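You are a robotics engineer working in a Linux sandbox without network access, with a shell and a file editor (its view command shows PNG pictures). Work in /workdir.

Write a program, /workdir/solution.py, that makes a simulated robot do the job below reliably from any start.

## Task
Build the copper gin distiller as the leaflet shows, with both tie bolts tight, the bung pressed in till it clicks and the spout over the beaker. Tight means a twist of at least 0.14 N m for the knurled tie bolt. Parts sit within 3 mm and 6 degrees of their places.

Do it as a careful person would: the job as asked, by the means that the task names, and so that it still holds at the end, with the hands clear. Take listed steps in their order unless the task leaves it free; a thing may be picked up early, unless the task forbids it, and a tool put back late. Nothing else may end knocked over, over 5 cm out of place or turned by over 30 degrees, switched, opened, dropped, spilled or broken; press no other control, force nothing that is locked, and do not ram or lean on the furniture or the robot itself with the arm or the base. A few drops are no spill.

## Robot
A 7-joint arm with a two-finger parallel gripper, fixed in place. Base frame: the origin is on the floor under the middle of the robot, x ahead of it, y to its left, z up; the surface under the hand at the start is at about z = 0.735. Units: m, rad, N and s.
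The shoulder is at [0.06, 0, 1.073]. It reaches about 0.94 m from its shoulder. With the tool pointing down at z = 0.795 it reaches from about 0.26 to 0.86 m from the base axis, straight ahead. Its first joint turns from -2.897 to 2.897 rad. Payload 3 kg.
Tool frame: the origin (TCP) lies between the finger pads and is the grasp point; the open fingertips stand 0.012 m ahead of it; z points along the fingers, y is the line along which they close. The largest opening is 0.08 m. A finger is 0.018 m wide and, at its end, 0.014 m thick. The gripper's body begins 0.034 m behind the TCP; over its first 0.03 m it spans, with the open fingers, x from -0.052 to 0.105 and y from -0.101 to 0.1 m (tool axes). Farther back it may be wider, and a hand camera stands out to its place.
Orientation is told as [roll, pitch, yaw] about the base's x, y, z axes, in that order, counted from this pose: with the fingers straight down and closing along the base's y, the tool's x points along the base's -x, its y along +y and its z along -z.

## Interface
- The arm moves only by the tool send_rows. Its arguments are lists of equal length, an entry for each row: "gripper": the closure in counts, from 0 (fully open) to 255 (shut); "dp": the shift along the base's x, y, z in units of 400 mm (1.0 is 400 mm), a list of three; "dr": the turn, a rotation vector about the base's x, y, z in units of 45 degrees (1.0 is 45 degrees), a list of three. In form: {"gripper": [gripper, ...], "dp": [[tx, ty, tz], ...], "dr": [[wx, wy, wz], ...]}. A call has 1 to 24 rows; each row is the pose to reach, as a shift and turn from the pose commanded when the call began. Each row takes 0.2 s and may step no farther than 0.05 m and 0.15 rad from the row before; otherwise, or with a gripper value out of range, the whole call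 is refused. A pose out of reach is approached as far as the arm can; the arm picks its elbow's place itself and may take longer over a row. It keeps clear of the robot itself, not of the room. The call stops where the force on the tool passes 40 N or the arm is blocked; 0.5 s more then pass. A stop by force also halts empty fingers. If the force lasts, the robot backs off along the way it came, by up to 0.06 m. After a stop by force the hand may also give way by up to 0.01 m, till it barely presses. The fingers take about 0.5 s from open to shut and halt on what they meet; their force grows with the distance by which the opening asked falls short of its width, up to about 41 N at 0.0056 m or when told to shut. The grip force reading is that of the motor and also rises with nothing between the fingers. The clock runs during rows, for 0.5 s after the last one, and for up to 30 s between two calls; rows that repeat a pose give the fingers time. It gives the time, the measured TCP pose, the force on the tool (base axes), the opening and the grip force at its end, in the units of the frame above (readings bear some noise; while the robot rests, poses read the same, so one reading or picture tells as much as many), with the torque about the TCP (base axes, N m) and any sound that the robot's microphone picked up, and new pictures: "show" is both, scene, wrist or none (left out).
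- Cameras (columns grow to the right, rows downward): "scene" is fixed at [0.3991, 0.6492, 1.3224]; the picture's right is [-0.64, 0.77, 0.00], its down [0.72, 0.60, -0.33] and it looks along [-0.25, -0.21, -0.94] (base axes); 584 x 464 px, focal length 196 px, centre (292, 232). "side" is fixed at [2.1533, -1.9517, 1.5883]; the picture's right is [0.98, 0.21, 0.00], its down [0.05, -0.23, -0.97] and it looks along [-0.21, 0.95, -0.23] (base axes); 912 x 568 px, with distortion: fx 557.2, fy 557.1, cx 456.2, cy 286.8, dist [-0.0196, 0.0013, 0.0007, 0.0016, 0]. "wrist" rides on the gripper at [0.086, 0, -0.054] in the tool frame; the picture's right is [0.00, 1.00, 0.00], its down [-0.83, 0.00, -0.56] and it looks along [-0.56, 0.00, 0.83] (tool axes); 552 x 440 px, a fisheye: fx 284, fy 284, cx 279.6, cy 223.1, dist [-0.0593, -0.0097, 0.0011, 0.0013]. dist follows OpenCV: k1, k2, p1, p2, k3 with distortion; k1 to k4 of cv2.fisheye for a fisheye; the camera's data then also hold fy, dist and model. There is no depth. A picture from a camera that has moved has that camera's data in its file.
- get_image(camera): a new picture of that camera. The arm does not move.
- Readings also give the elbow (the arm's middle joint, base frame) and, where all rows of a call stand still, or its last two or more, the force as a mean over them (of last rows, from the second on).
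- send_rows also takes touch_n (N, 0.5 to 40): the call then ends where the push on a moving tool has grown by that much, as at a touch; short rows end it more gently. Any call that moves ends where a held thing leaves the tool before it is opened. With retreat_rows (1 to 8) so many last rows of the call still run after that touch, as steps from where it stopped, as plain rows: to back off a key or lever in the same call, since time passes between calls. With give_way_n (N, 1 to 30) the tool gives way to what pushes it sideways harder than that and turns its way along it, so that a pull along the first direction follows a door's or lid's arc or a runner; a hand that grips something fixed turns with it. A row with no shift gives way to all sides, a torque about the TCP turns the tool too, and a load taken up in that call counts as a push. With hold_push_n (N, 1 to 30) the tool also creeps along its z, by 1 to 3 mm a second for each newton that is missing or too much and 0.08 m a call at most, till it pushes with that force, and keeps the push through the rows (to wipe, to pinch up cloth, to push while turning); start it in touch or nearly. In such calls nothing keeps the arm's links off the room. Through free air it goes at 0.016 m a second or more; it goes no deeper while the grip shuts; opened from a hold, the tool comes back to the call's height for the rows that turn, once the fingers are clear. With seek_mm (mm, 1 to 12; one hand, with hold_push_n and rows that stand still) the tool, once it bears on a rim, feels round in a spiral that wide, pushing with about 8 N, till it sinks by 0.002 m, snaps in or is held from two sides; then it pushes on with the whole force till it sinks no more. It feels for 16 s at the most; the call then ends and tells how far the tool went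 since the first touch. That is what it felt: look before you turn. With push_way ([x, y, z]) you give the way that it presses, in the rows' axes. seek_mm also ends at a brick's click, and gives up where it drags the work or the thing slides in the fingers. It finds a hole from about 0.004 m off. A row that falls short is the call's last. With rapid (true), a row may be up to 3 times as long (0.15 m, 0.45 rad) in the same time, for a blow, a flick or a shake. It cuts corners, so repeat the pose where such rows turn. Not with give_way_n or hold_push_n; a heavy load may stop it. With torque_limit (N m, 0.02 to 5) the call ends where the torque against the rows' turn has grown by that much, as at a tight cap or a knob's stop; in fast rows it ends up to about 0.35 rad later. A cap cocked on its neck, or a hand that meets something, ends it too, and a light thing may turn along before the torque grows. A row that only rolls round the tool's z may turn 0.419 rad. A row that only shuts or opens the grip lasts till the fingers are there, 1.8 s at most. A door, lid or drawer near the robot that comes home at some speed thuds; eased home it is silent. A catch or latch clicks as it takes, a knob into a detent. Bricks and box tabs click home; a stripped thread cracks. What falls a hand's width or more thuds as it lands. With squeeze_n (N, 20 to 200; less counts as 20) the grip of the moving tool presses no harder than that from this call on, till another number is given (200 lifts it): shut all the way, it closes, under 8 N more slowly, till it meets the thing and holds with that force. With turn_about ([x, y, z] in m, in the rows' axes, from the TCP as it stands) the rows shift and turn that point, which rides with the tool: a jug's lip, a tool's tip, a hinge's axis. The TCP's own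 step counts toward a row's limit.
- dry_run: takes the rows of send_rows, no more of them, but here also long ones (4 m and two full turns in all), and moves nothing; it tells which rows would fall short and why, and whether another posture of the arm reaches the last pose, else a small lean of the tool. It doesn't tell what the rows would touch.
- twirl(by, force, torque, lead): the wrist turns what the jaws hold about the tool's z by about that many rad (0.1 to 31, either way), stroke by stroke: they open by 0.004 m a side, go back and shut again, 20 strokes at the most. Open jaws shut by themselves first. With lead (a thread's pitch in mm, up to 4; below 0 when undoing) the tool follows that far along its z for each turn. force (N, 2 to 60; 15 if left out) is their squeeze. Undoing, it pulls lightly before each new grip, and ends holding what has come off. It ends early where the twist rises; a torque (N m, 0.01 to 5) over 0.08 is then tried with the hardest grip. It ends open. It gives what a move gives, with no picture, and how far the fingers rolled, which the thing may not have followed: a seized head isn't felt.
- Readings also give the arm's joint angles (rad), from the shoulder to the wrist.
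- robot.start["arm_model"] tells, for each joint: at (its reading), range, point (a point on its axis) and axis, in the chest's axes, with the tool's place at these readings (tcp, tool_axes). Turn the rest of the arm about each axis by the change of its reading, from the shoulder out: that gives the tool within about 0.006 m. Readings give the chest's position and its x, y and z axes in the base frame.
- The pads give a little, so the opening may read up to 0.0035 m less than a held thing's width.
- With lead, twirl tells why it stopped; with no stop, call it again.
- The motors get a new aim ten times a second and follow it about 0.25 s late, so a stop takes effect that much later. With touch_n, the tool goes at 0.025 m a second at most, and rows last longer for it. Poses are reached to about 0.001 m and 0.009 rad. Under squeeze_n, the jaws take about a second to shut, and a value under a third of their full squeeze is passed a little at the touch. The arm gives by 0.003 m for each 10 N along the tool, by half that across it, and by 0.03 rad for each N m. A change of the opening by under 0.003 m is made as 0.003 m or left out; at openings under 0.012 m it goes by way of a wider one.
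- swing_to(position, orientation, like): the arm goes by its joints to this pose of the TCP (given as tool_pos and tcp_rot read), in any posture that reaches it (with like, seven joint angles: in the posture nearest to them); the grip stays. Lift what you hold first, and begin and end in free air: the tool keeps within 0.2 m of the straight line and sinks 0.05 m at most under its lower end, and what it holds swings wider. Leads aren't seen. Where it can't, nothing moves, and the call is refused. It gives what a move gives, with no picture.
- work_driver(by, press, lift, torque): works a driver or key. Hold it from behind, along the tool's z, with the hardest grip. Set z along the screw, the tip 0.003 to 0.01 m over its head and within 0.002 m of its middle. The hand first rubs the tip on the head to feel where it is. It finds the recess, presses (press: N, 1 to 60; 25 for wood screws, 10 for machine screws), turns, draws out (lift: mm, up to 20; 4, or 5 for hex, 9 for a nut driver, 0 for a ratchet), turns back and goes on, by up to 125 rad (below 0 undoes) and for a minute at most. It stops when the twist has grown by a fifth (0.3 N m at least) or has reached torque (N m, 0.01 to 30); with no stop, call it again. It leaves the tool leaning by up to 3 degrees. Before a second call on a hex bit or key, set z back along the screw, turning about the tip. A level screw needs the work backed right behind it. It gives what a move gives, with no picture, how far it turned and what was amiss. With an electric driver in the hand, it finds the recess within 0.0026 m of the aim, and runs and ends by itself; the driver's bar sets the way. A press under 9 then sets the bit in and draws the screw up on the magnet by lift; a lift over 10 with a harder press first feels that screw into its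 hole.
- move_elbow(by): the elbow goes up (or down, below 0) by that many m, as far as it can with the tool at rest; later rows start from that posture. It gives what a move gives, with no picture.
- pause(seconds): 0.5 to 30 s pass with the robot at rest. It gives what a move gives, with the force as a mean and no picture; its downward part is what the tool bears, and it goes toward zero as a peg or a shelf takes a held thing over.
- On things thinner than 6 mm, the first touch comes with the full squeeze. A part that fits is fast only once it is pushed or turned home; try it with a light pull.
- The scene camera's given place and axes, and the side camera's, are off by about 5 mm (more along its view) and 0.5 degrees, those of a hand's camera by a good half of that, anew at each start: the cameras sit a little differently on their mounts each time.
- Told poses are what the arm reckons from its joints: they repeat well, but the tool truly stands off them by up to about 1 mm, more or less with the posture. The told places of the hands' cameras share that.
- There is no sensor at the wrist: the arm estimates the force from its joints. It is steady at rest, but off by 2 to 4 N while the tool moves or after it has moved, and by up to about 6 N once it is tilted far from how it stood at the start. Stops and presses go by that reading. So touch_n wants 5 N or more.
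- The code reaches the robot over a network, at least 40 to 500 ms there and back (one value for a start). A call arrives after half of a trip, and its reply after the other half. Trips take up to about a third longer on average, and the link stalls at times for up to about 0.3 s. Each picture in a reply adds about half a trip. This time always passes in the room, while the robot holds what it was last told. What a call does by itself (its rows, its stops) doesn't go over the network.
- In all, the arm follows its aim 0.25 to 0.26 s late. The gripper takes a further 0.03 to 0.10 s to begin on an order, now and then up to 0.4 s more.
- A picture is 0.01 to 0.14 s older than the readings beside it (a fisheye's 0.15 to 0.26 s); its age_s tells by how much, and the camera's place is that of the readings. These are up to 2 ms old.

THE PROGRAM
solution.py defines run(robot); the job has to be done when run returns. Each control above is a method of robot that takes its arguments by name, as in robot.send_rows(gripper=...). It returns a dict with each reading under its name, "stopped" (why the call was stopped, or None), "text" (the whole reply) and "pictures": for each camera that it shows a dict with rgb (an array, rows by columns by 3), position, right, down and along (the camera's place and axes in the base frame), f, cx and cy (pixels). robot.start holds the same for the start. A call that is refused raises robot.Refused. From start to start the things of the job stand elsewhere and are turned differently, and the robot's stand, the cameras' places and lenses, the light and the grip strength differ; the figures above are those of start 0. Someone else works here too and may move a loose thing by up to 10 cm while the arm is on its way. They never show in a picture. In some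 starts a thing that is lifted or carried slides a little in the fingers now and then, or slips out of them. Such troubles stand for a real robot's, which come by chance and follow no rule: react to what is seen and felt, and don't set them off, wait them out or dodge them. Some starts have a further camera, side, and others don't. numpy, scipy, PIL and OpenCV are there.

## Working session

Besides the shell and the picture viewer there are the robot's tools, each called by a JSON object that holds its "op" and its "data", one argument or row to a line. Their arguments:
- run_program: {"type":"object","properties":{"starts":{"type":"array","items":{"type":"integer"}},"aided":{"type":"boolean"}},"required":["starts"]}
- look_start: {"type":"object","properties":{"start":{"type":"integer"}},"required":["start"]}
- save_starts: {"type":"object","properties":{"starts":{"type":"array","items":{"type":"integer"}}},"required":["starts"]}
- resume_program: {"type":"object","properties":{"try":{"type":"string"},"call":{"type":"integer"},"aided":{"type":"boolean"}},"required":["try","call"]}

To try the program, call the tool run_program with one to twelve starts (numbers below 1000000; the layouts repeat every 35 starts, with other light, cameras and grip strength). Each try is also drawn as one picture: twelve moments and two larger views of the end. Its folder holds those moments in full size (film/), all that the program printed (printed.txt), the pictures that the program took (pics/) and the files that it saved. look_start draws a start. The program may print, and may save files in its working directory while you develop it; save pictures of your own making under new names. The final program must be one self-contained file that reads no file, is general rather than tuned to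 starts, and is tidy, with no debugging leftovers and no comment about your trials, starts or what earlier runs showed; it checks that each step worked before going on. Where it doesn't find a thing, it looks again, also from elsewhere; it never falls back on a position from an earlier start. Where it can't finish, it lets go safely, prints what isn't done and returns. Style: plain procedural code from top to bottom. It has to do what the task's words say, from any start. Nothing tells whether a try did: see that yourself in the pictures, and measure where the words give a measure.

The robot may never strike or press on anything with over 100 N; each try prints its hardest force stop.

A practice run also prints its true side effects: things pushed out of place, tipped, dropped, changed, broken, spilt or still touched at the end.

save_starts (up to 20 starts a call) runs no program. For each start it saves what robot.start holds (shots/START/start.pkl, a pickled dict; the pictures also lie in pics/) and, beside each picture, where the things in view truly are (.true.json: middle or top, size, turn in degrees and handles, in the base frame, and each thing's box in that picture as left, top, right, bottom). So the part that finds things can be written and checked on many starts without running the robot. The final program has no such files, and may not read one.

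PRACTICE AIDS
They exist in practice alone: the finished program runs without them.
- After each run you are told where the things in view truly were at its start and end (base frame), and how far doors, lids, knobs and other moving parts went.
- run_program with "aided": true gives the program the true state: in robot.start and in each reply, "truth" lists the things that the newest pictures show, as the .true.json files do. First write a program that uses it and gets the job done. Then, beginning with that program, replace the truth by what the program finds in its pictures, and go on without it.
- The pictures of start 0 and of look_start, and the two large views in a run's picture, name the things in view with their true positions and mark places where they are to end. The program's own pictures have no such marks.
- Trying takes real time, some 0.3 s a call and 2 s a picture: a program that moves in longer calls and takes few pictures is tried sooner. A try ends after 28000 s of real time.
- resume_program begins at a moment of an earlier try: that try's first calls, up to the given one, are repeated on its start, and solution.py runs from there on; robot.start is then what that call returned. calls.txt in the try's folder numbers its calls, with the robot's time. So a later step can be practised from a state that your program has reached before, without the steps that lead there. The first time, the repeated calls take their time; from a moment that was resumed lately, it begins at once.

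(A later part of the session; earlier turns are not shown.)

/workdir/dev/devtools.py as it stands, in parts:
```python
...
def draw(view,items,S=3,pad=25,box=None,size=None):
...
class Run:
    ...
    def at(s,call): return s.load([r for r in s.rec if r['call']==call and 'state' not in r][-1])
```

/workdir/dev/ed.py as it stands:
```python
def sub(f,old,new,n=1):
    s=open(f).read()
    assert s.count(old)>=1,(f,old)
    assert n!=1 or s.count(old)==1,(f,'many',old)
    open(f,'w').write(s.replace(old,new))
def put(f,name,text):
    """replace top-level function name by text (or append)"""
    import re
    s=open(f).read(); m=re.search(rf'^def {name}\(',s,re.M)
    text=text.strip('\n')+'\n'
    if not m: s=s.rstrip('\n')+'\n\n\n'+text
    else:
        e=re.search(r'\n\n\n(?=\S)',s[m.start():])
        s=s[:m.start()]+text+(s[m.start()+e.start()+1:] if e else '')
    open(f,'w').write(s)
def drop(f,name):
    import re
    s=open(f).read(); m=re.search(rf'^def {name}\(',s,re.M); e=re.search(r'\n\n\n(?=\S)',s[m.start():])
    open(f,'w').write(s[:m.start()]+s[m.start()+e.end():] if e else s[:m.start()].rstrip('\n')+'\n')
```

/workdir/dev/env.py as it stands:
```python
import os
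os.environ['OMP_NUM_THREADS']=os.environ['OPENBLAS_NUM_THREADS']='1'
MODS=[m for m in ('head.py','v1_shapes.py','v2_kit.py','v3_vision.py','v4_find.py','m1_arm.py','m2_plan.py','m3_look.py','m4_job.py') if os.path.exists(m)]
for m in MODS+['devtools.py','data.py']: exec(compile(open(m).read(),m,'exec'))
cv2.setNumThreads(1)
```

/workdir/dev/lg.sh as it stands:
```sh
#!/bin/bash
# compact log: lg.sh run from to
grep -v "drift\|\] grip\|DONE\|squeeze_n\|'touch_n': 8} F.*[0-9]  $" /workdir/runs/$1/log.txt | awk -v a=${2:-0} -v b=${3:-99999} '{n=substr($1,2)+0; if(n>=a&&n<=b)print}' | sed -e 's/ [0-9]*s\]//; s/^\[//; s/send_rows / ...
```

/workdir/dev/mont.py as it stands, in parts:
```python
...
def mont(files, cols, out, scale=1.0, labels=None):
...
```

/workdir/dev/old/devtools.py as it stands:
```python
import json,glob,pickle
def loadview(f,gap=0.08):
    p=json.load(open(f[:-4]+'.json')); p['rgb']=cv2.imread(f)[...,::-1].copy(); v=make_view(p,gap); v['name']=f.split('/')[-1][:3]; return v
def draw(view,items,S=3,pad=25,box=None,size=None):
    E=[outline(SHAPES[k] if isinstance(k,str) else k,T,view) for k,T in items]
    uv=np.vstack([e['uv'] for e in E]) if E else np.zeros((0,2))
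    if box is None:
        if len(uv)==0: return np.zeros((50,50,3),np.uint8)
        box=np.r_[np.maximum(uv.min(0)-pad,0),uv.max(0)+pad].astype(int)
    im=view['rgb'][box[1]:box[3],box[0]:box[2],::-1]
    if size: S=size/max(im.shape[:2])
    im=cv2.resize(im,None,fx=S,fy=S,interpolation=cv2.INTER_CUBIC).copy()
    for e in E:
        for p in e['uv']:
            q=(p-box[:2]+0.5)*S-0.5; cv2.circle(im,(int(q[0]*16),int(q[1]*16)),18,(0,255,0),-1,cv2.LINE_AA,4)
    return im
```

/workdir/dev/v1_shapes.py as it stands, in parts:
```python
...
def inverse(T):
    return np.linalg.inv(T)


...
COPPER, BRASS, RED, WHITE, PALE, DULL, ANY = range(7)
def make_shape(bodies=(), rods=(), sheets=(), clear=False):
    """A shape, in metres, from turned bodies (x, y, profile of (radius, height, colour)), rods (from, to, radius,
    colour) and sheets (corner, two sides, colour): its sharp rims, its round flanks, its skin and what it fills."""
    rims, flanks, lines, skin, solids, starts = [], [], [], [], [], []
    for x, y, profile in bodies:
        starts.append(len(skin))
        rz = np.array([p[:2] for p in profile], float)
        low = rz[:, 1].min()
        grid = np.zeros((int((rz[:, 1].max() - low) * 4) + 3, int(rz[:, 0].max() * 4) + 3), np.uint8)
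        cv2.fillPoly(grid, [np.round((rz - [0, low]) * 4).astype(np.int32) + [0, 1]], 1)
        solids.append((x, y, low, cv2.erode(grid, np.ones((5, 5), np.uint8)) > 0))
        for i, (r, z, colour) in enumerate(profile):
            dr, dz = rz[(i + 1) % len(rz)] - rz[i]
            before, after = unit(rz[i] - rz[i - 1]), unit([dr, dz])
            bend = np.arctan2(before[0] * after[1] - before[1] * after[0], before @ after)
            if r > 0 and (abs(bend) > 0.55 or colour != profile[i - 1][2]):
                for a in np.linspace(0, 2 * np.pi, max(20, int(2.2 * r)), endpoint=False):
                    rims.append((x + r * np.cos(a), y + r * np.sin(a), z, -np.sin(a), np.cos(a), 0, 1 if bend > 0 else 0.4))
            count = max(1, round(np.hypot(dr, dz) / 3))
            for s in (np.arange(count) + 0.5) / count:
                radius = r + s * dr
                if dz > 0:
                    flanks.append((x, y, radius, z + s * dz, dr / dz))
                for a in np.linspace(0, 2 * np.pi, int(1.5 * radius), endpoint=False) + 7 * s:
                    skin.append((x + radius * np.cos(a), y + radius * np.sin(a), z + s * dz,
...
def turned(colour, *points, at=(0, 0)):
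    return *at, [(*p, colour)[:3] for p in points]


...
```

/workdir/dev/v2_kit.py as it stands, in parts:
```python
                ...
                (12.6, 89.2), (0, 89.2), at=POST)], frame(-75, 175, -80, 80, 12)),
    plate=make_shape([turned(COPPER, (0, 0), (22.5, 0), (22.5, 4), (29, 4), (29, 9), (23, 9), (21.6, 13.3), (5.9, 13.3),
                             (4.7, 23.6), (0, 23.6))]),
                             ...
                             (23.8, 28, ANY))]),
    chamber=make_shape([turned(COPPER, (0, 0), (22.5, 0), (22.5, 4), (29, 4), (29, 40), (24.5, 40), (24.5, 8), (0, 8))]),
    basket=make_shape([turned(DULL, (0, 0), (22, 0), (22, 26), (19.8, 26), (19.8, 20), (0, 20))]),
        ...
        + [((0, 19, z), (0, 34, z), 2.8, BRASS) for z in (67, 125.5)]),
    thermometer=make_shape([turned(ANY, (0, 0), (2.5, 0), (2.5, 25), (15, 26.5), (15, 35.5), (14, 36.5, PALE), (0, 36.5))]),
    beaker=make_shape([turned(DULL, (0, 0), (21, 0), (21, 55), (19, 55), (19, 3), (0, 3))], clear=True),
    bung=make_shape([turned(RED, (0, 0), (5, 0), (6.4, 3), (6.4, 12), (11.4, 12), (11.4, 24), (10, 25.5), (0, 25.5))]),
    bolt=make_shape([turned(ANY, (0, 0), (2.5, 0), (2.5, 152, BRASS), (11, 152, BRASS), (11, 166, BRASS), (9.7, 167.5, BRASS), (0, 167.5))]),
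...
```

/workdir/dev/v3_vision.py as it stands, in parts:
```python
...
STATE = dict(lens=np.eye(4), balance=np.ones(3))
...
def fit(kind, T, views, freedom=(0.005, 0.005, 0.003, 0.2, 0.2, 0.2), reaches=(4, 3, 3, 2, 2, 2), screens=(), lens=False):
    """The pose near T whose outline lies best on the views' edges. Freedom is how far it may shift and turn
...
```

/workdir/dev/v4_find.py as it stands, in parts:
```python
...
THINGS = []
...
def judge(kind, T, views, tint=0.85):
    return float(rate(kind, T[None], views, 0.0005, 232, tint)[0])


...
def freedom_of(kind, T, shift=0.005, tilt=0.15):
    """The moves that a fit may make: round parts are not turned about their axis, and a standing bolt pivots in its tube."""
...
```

View /workdir/start0/pics/000_side.png

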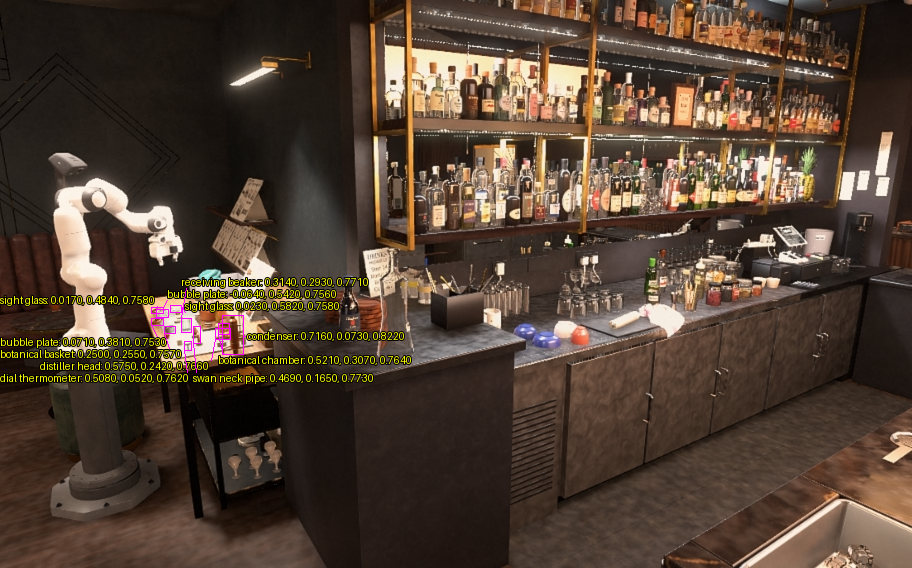

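```bash
cd /workdir/dev && ./lg.sh 011_start0 50 9999 170 | grep -v "^[0-9]* *{'touch_n': 8" | tail -95
```

```text
125 still d [-0.1,-0.0,0.4]
127 {'touch_n': 6} F [-0.6,0.9,-1.3] gap 0.023 stopped in row 7
127 bung short 0.0091
129 {'touch_n': 28} F [0.3,-0.7,1.9] gap 0.0227 stopped in row 17
129 bung 0.0061
132 still d [0.2,-0.1,-0.3] bung [-40.0,28.1,79.5] tilt 0.0
132 bung placed 0.2551 [-40.0,28.1,79.5] tilt 0.0
136 move_elbow {} F [0.3,-0.1,0.1] gap 0.0216 {'out of reach,approached as far as the arm can': 'row 1'} 
138 confirm plate True 0.61 d [0.2,-0.4,1.4] [-337.6,-234.8,0.5] tilt 0.5
141 confirm plate True 0.68 d [-0.2,-0.0,0.1] [-337.6,-234.9,0.6] tilt 0.8
148 hold plate 0.58 d [0.2,0.0,0.0] rot [0.1,-0.0,0.0]
148 still d [-0.1,-0.1,0.4]
150 hold plate 0.56 d [-0.1,0.0,-0.0] rot [0.1,0.0,0.0]
150 still d [-0.2,0.0,-0.1]
152 {'touch_n': 6} F [-0.7,-1.8,3.2] gap 0.0108 
152 plate short 0.0007
155 still d [0.1,0.0,0.1] plate [-0.1,-0.4,84.1] tilt 0.0
155 plate placed 0.4952 [-0.1,-0.4,84.1] tilt 0.0
159 confirm cap True 0.59 d [0.3,0.2,0.4] [-378.8,-53.3,0.0] tilt 1.3
162 confirm cap True 0.57 d [-0.1,0.1,-0.1] [-379.0,-53.3,-0.0] tilt 1.0
167 move_elbow {} F [0.4,0.2,1.3] gap 0.0208 {'out of reach,approached as far as the arm can': 'row 1'} 
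169 hold cap 0.34 d [-0.1,0.1,-0.1] rot [-0.0,-0.1,-0.0]
169 still d [0.3,0.2,0.2] plate [0.4,-0.2,84.1] tilt 0.0
171 hold cap 0.3 d [0.1,-0.0,0.1] rot [0.0,0.0,0.0]
171 still d [-0.1,0.1,-0.0] plate [0.7,-0.0,84.1] tilt 0.0
173 {'touch_n': 6} F [-0.7,-0.9,5.0] gap 0.0208 
173 cap short 0.0005
176 still d [-0.1,-0.3,-0.1] cap [-0.0,-0.4,97.4] tilt 0.0
176 cap placed 0.3629 [-0.0,-0.4,97.4] tilt 0.0
180 confirm glass True 0.31 d [0.0,0.1,0.0] [-287.0,46.2,0.4] tilt 0.0
183 confirm glass True 0.19 d [-0.1,-0.1,-0.2] [-287.0,46.1,0.2] tilt 0.0
189 hold glass 0.22 d [0.4,-0.0,0.3] rot [-0.0,-0.1,-0.0]
189 still d [-0.2,0.1,-0.4] plate [0.2,-0.1,84.1] tilt 0.0
191 hold glass 0.2 d [0.1,-0.0,-0.1] rot [-0.0,0.0,-0.0]
191 still d [0.0,0.3,-0.3] plate [-0.0,-0.1,84.1] tilt 0.0
193 {'touch_n': 6} F [-0.3,0.0,1.0] gap 0.0543 stopped in row 6
193 glass short 0.0017
196 still d [-0.1,-0.2,0.2] glass [0.4,0.2,93.1] tilt 0.0
196 glass placed 0.1857 [0.4,0.2,93.1] tilt 0.0
201 confirm plate True 0.46 d [0.0,0.1,-0.5] [-157.3,23.3,6.7] tilt 18.2
204 confirm plate True 0.6 d [-0.1,0.0,0.4] [-157.5,23.1,7.1] tilt 17.2
211 hold plate 0.61 d [-0.2,-0.2,-0.1] rot [0.1,-0.1,0.0]
211 still d [0.4,-0.2,0.4] glass [0.2,0.4,93.1] tilt 0.0
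213 hold plate 0.6 d [0.1,0.2,0.1] rot [-0.0,0.1,-0.0]
213 still d [0.1,0.2,0.2] glass [-0.2,0.4,93.1] tilt 0.0
215 {'touch_n': 6} F [-1.6,-0.7,3.8] gap 0.0108 
215 plate short 0.0003
218 still d [-0.1,0.0,0.1] plate [-0.3,1.0,117.2] tilt 0.0
218 plate placed 0.6761 [-0.3,1.0,117.2] tilt 0.0
222 confirm cap True 0.7 d [-0.1,-0.0,-0.0] [-224.9,-144.9,-0.3] tilt 0.0
225 confirm cap True 0.68 d [-0.1,-0.0,0.4] [-225.0,-145.0,0.0] tilt 0.0
232 hold cap 0.49 d [-0.1,0.1,-0.1] rot [-0.0,-0.1,-0.0]
232 still d [-0.0,-0.1,0.0] plate [-0.3,1.3,117.2] tilt 0.0
234 hold cap 0.33 d [0.1,-0.1,0.1] rot [0.0,-0.0,0.0]
234 still d [-0.1,-0.0,0.2] plate [-0.4,1.2,117.1] tilt 0.0
236 {'touch_n': 6} F [0.1,-0.6,2.9] gap 0.0208 
236 cap short -0.0003
239 still d [0.1,-0.0,-0.1] cap [-0.2,1.1,130.4] tilt 0.0
239 cap placed 0.4213 [-0.2,1.1,130.4] tilt 0.0
243 confirm glass True 0.41 d [-0.3,0.4,0.0] [-305.2,-144.6,0.1] tilt 0.0
246 confirm glass True 0.22 d [-0.2,-0.1,-0.1] [-305.2,-144.8,0.0] tilt 0.0
253 hold glass 0.18 d [0.4,-0.1,-0.1] rot [-0.0,-0.2,-0.0]
253 still d [-0.1,0.1,-0.0] plate [-0.3,1.3,117.1] tilt 0.0
255 hold glass 0.22 d [0.4,-0.1,-0.0] rot [0.0,0.1,-0.0]
255 still d [-0.1,-0.1,0.0] plate [-0.3,1.3,117.1] tilt 0.0
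257 {'touch_n': 6} F [-1.8,-1.6,5.3] gap 0.0532 
257 glass short 0.0003
260 still d [0.1,0.1,0.0] glass [-0.3,1.5,126.2] tilt 0.0
260 glass placed 0.2225 [-0.3,1.5,126.2] tilt 0.0
265 confirm plate True 0.73 d [-0.5,0.4,-1.2] [-128.8,-249.5,-2.6] tilt 20.2
268 confirm plate True 0.6 d [-0.2,0.0,0.3] [-128.9,-249.6,-2.3] tilt 20.0
274 hold plate 0.33 d [0.1,-0.1,0.1] rot [0.0,0.2,0.0]
274 still d [0.3,-0.4,-0.1] glass [-0.5,1.6,126.2] tilt 0.0
276 hold plate 0.54 d [0.4,-0.1,0.4] rot [0.0,0.1,0.0]
276 still d [-0.0,0.0,0.1] glass [-0.5,1.5,126.2] tilt 0.0
278 {'touch_n': 6} F [-0.4,-0.4,1.8] gap 0.0105 stopped in row 6
278 plate short 0.0026
280 {'touch_n': 6} F [-0.4,0.9,1.1] gap 0.0105 stopped in row 5
280 plate short 0.0024
282 {'touch_n': 6} F [-0.4,0.1,1.9] gap 0.0105 stopped in row 5
282 plate short 0.0023
284 {'touch_n': 6} F [0.4,0.3,1.0] gap 0.0105 stopped in row 5
284 plate short 0.0025
286 {'touch_n': 6} F [-0.2,0.9,1.6] gap 0.0105 stopped in row 6
286 plate short 0.0021
288 {'touch_n': 6} F [-0.2,-1.4,0.7] gap 0.0105 stopped in row 6
288 plate short 0.0022
290 {'touch_n': 6} F [-0.5,-0.6,0.7] gap 0.0105 stopped in row 5
290 plate short 0.0024
292 {'touch_n': 6} F [-1.5,-0.9,2.1] gap 0.0105 stopped in row 5
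292 plate short 0.0024
294 {'touch_n': 6} F [-0.3,-0.2,1.7] gap 0.0105 stopped in row 5
294 plate short 0.0022
294 File "solution.py",line 1179,in run try: _run(_Robot(robot)) File "solution.py",line 1124,in run plate = do_step(robot,'plate',[top],(0,0,84 if top is base else 24),4
294 END cpu 92.780511301
```

```bash
cd /workdir/dev && cat > e1.py <<'EOF'
from ed import *
import re
s=open('v2_kit.py').read()
a=s.index("    plate=make_shape("); b=s.index("    chamber=make_shape(")
s=s[:a]+'''    plate=make_shape([turned(COPPER, (0, 0), (22.5, 0), (22.5, 3.9), (28.9, 3.9), (28.9, 9.1), (23.4, 9.1), (21.3, 13), (6, 13.4),
                             (4.6, 23.6), (0, 23.6))]),
    cap=make_shape([turned(BRASS, (6.5, 0), (10.95, 0), (10.95, 11.5), (9.55, 14.05), (0, 15.5), (0, 11), (6.5, 11))]),
    glass=make_shape([turned(WHITE, (24, 0), (27.8, 0), (27.8, 1.9), (27, 1.9, ANY), (27, 26.4), (28, 26.4), (28, 28.2),
                             (23.7, 28.2, ANY))]),
'''+s[b:]
open('v2_kit.py','w').write(s)
sub('v2_kit.py',"(0, 0), (2.5, 0), (2.5, 25), (15, 26.5), (15, 35.5), (14, 36.5, PALE), (0, 36.5)","(0, 0), (2.45, 0), (2.45, 25), (15, 26.2), (15, 36), (13.5, 36.9, PALE), (0, 36.9)")
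sub('v2_kit.py',"(6.4, 12), (11.4, 12), (11.4, 24), (10, 25.5), (0, 25.5)","(6.4, 11.7), (11.9, 11.7), (11.9, 23.7), (10.45, 25.7), (0, 25.7)")
EOF
python e1.py && cat > tmp.py <<'EOF'
exec(open('env.py').read())
R=Run('011_start0'); ims=[]
for call in (268,274,276):
    v=R.at(call)
    t=[t for t in THINGS if t['kind']=='plate' and not t.get('placed')][0]
    T=t['T']; ims.append(draw(v,[('plate',T)],size=500,pad=20))
    T2=fit('plate',T,[v],freedom_of('plate',T,0.004,0.1),(5,4,3,2,2,2)); ims.append(draw(v,[('plate',T2)],size=500,pad=20))
    B=inverse(STATE['mat'])
    print(call,np.round((B@T)[:3,3]*1000,1),np.round((B@T2)[:3,3]*1000,1),np.round((B@T)[:3,2],3),np.round((B@T2)[:3,2],3),judge('plate',T,[v],0),judge('plate',T2,[v],0))
mont(ims,2,'m1.png')
EOF
python tmp.py
```

```text
268 [-129.  -249.5   -1.9] [-129.1 -250.1   -1.3] [-0.01  -0.342  0.94 ] [-0.007 -0.343  0.939] 0.6492766969074623 0.6771912256015816
274 [ -1.    0.6 179.4] [ -1.    0.5 179.6] [-0.006  0.001  1.   ] [ 0.023 -0.067  0.997] 0.36928231798513744 0.6049980588862369
276 [  0.2   0.7 158.9] [  0.1   1.  157.2] [0.002 0.001 1.   ] [ 0.011 -0.008  1.   ] 0.5967686825438421 0.693257366317863
```

View /workdir/dev/m1.png

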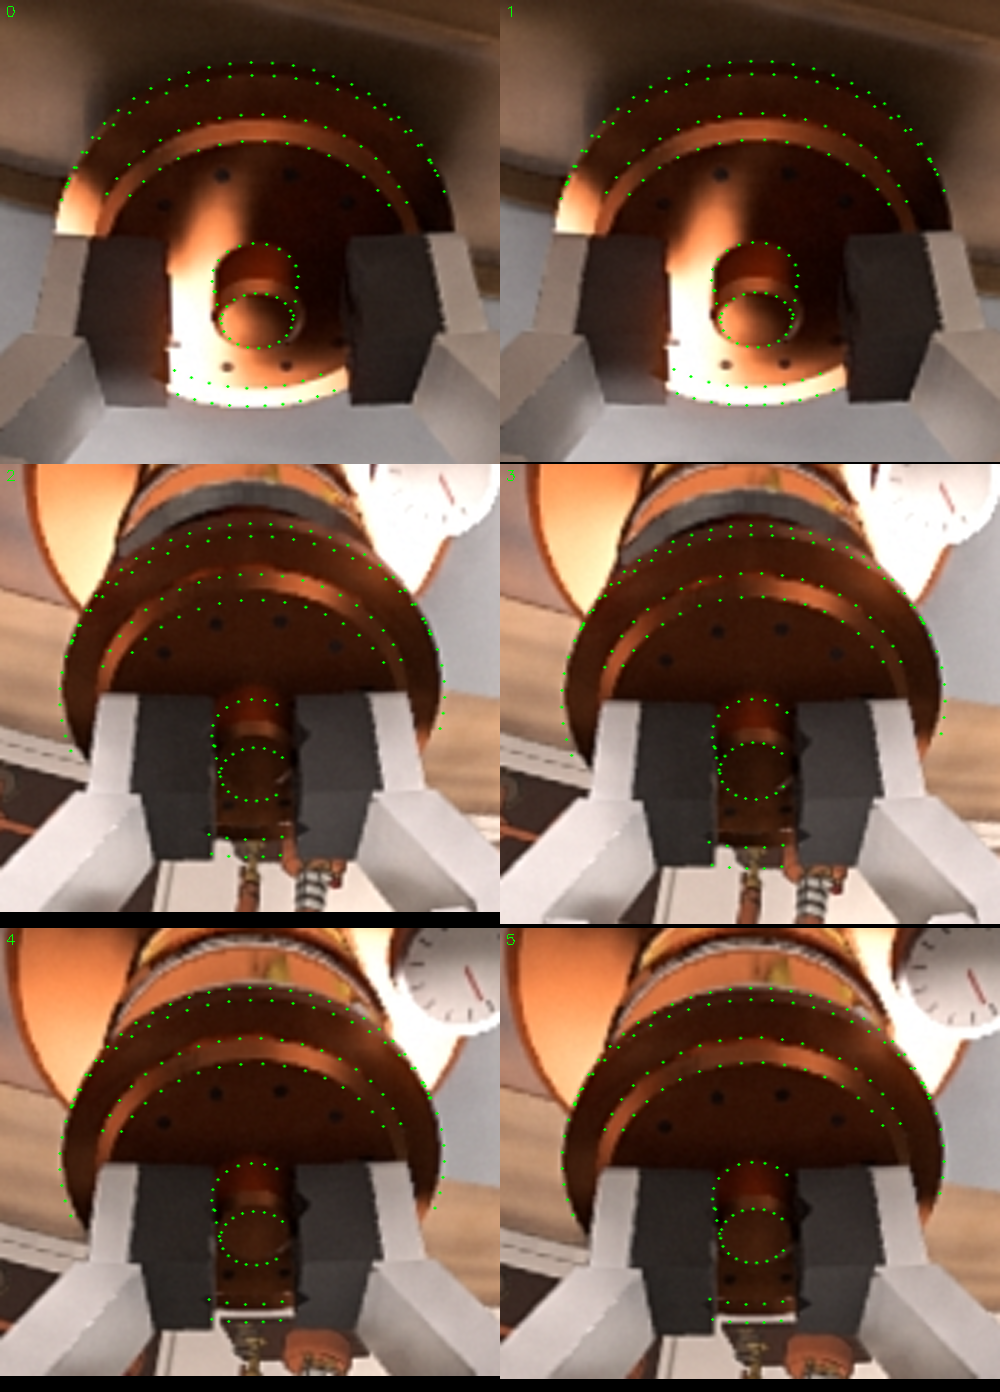

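```bash
cd /workdir/dev && cat > e1.py <<'EOF'
from ed import *
sub('v2_kit.py',"(6, 13.4),\n                             (4.6, 23.6), (0, 23.6)","(5.8, 13.1),\n                             (5.8, 21.6), (4.6, 23.6), (0, 23.6)")
sub('v1_shapes.py',"abs(bend) > 0.55","abs(bend) > 0.42")
sub('v1_shapes.py',"max(20, int(2.2 * r))","int(24 + 1.8 * r)")
EOF
python e1.py && python refine.py m1.png 011_start0,011_start3,011_start5,010_start0,010_start3,010_start5 plate cap glass
```

```text
plate 7 rms 0.31 (0.00?,0.00?) (22.50?,0.00?) (22.50?,3.90?) (28.76,3.73) (29.00,9.03) (23.62,9.35) (21.26,12.85) (5.92,13.08) (6.09,22.18) (4.64,23.57) (0.00?,23.60?)
cap 6 rms 0.32 (6.50?,0.00?) (10.93,0.18) (10.99,11.62) (9.53,14.08) (0.00?,15.50?) (0.00?,11.00?) (6.50?,11.00?)
glass 9 rms 0.36 (24.41,0.04) (27.50,-0.07) (27.76,2.30) (27.58,2.12) (27.04,25.83) (27.97,26.31) (28.09,28.41) (23.64,28.34)
```

View /workdir/dev/m1.png

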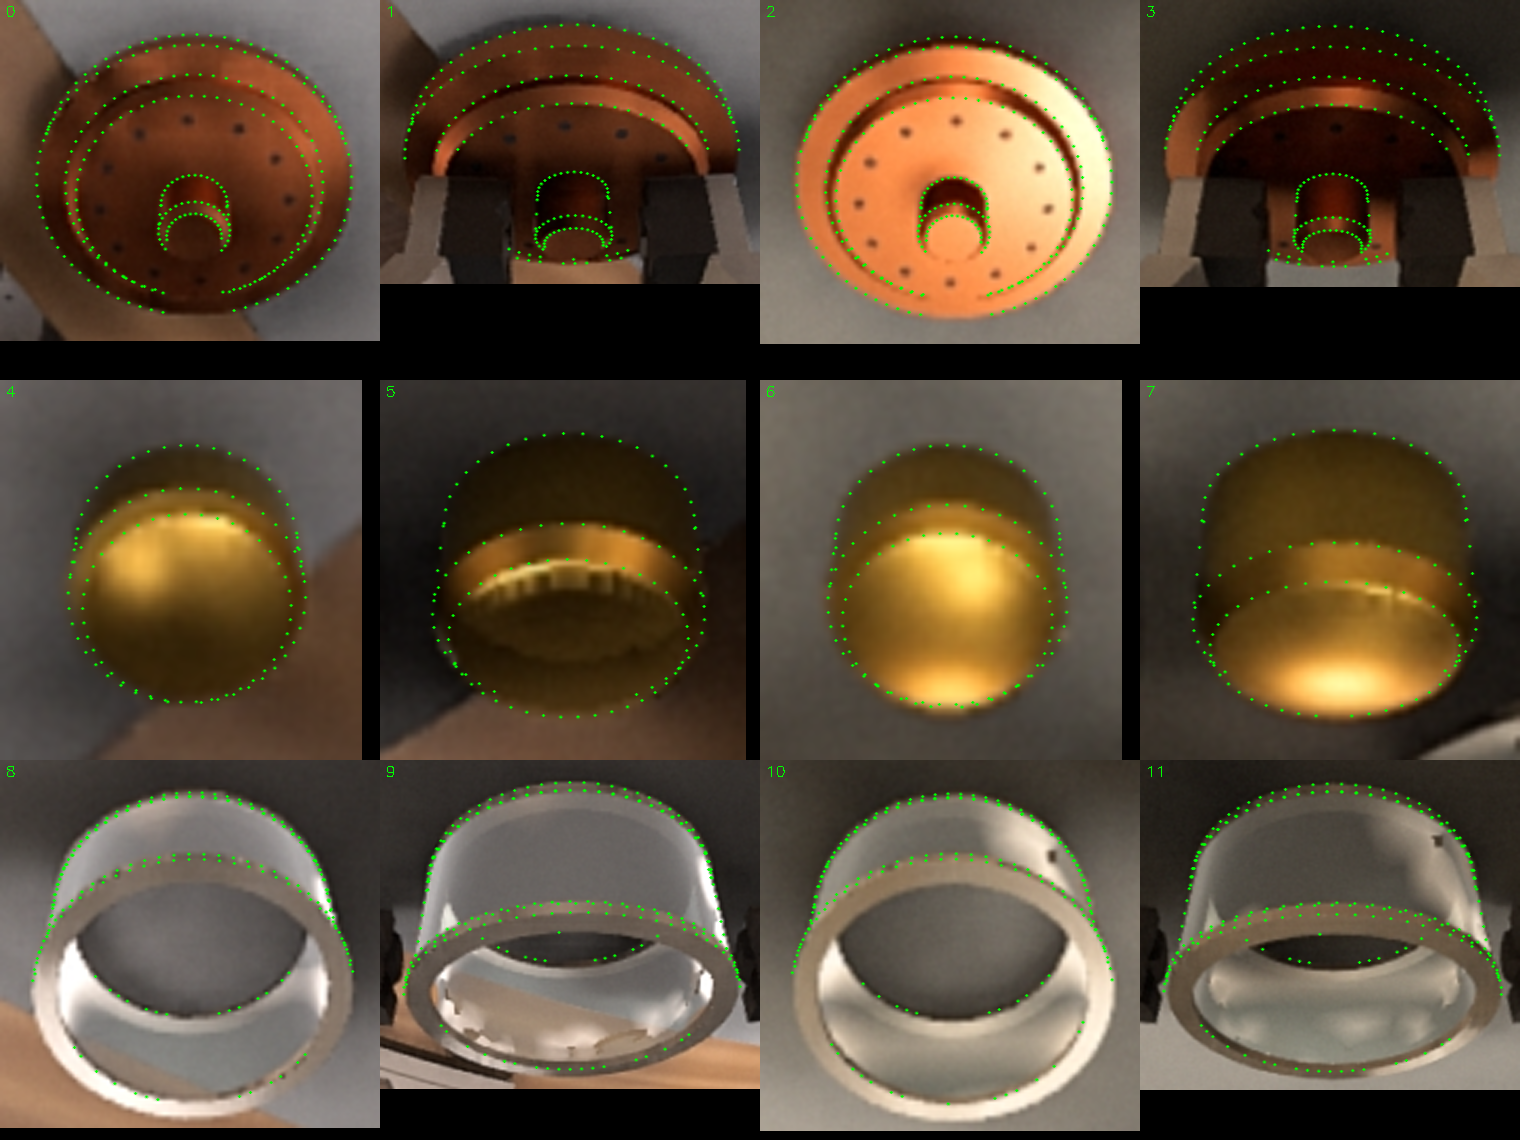

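```bash
cd /workdir/dev && cat > e1.py <<'EOF'
from ed import *
sub('v1_shapes.py',"low) * 4) + 3, int(rz[:, 0].max() * 4) + 3)","low) * 4) + 4, int(rz[:, 0].max() * 4) + 4)")
sub('v2_kit.py',"(5.8, 13.1),\n                             (5.8, 21.6), (4.6, 23.6), (0, 23.6)","(6, 13),\n                             (6, 22.1), (4.6, 23.6), (0, 23.6)")
sub('v2_kit.py',"""(24, 0), (27.8, 0), (27.8, 1.9), (27, 1.9, ANY), (27, 26.4), (28, 26.4), (28, 28.2),
                             (23.7, 28.2, ANY))""","""(24, 0), (27.8, 0), (27.8, 1.9), (27.3, 1.9, ANY), (27.3, 26.2), (27.8, 26.2), (27.8, 28),
                             (24, 28, ANY))""")
EOF
python e1.py && python refine.py m1.png 011_start0,011_start3,011_start5,010_start0,010_start3,010_start5 plate cap glass thermometer bung beaker
```

```text
plate 7 rms 0.32 (0.00?,0.00?) (22.50?,0.00?) (22.50?,3.90?) (28.76,3.75) (29.00,9.04) (23.62,9.38) (21.26,12.87) (5.92,13.08) (6.12,22.25) (4.69,23.69) (0.00?,23.60?)
cap 6 rms 0.32 (6.50?,-0.00?) (10.93,0.18) (10.99,11.62) (9.53,14.08) (0.00?,15.50?) (0.00?,11.00?) (6.50?,11.00?)
glass 9 rms 0.33 (24.27,0.26) (27.53,-0.14) (27.79,2.17) (27.60,1.96) (27.32,25.69) (28.22,26.52) (28.03,28.22) (23.68,28.20)
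thermometer 4 rms 0.38 (0.00?,0.00?) (2.41,0.06?) (2.49?,25.00?) (14.96,26.18) (15.03,36.24) (13.60,37.24) (0.00?,36.90?)
bung 4 rms 0.33 (0.00?,0.00?) (5.26,-0.03?) (6.84,2.71?) (6.40?,11.70?) (11.92,11.51) (11.94,23.57) (10.58,25.69) (0.00?,25.70?)
beaker 4 rms 0.34 (0.00?,0.00?) (20.89,0.85) (20.99,55.15) (18.94,55.18) (19.02,3.15?) (0.00?,3.00?)
```

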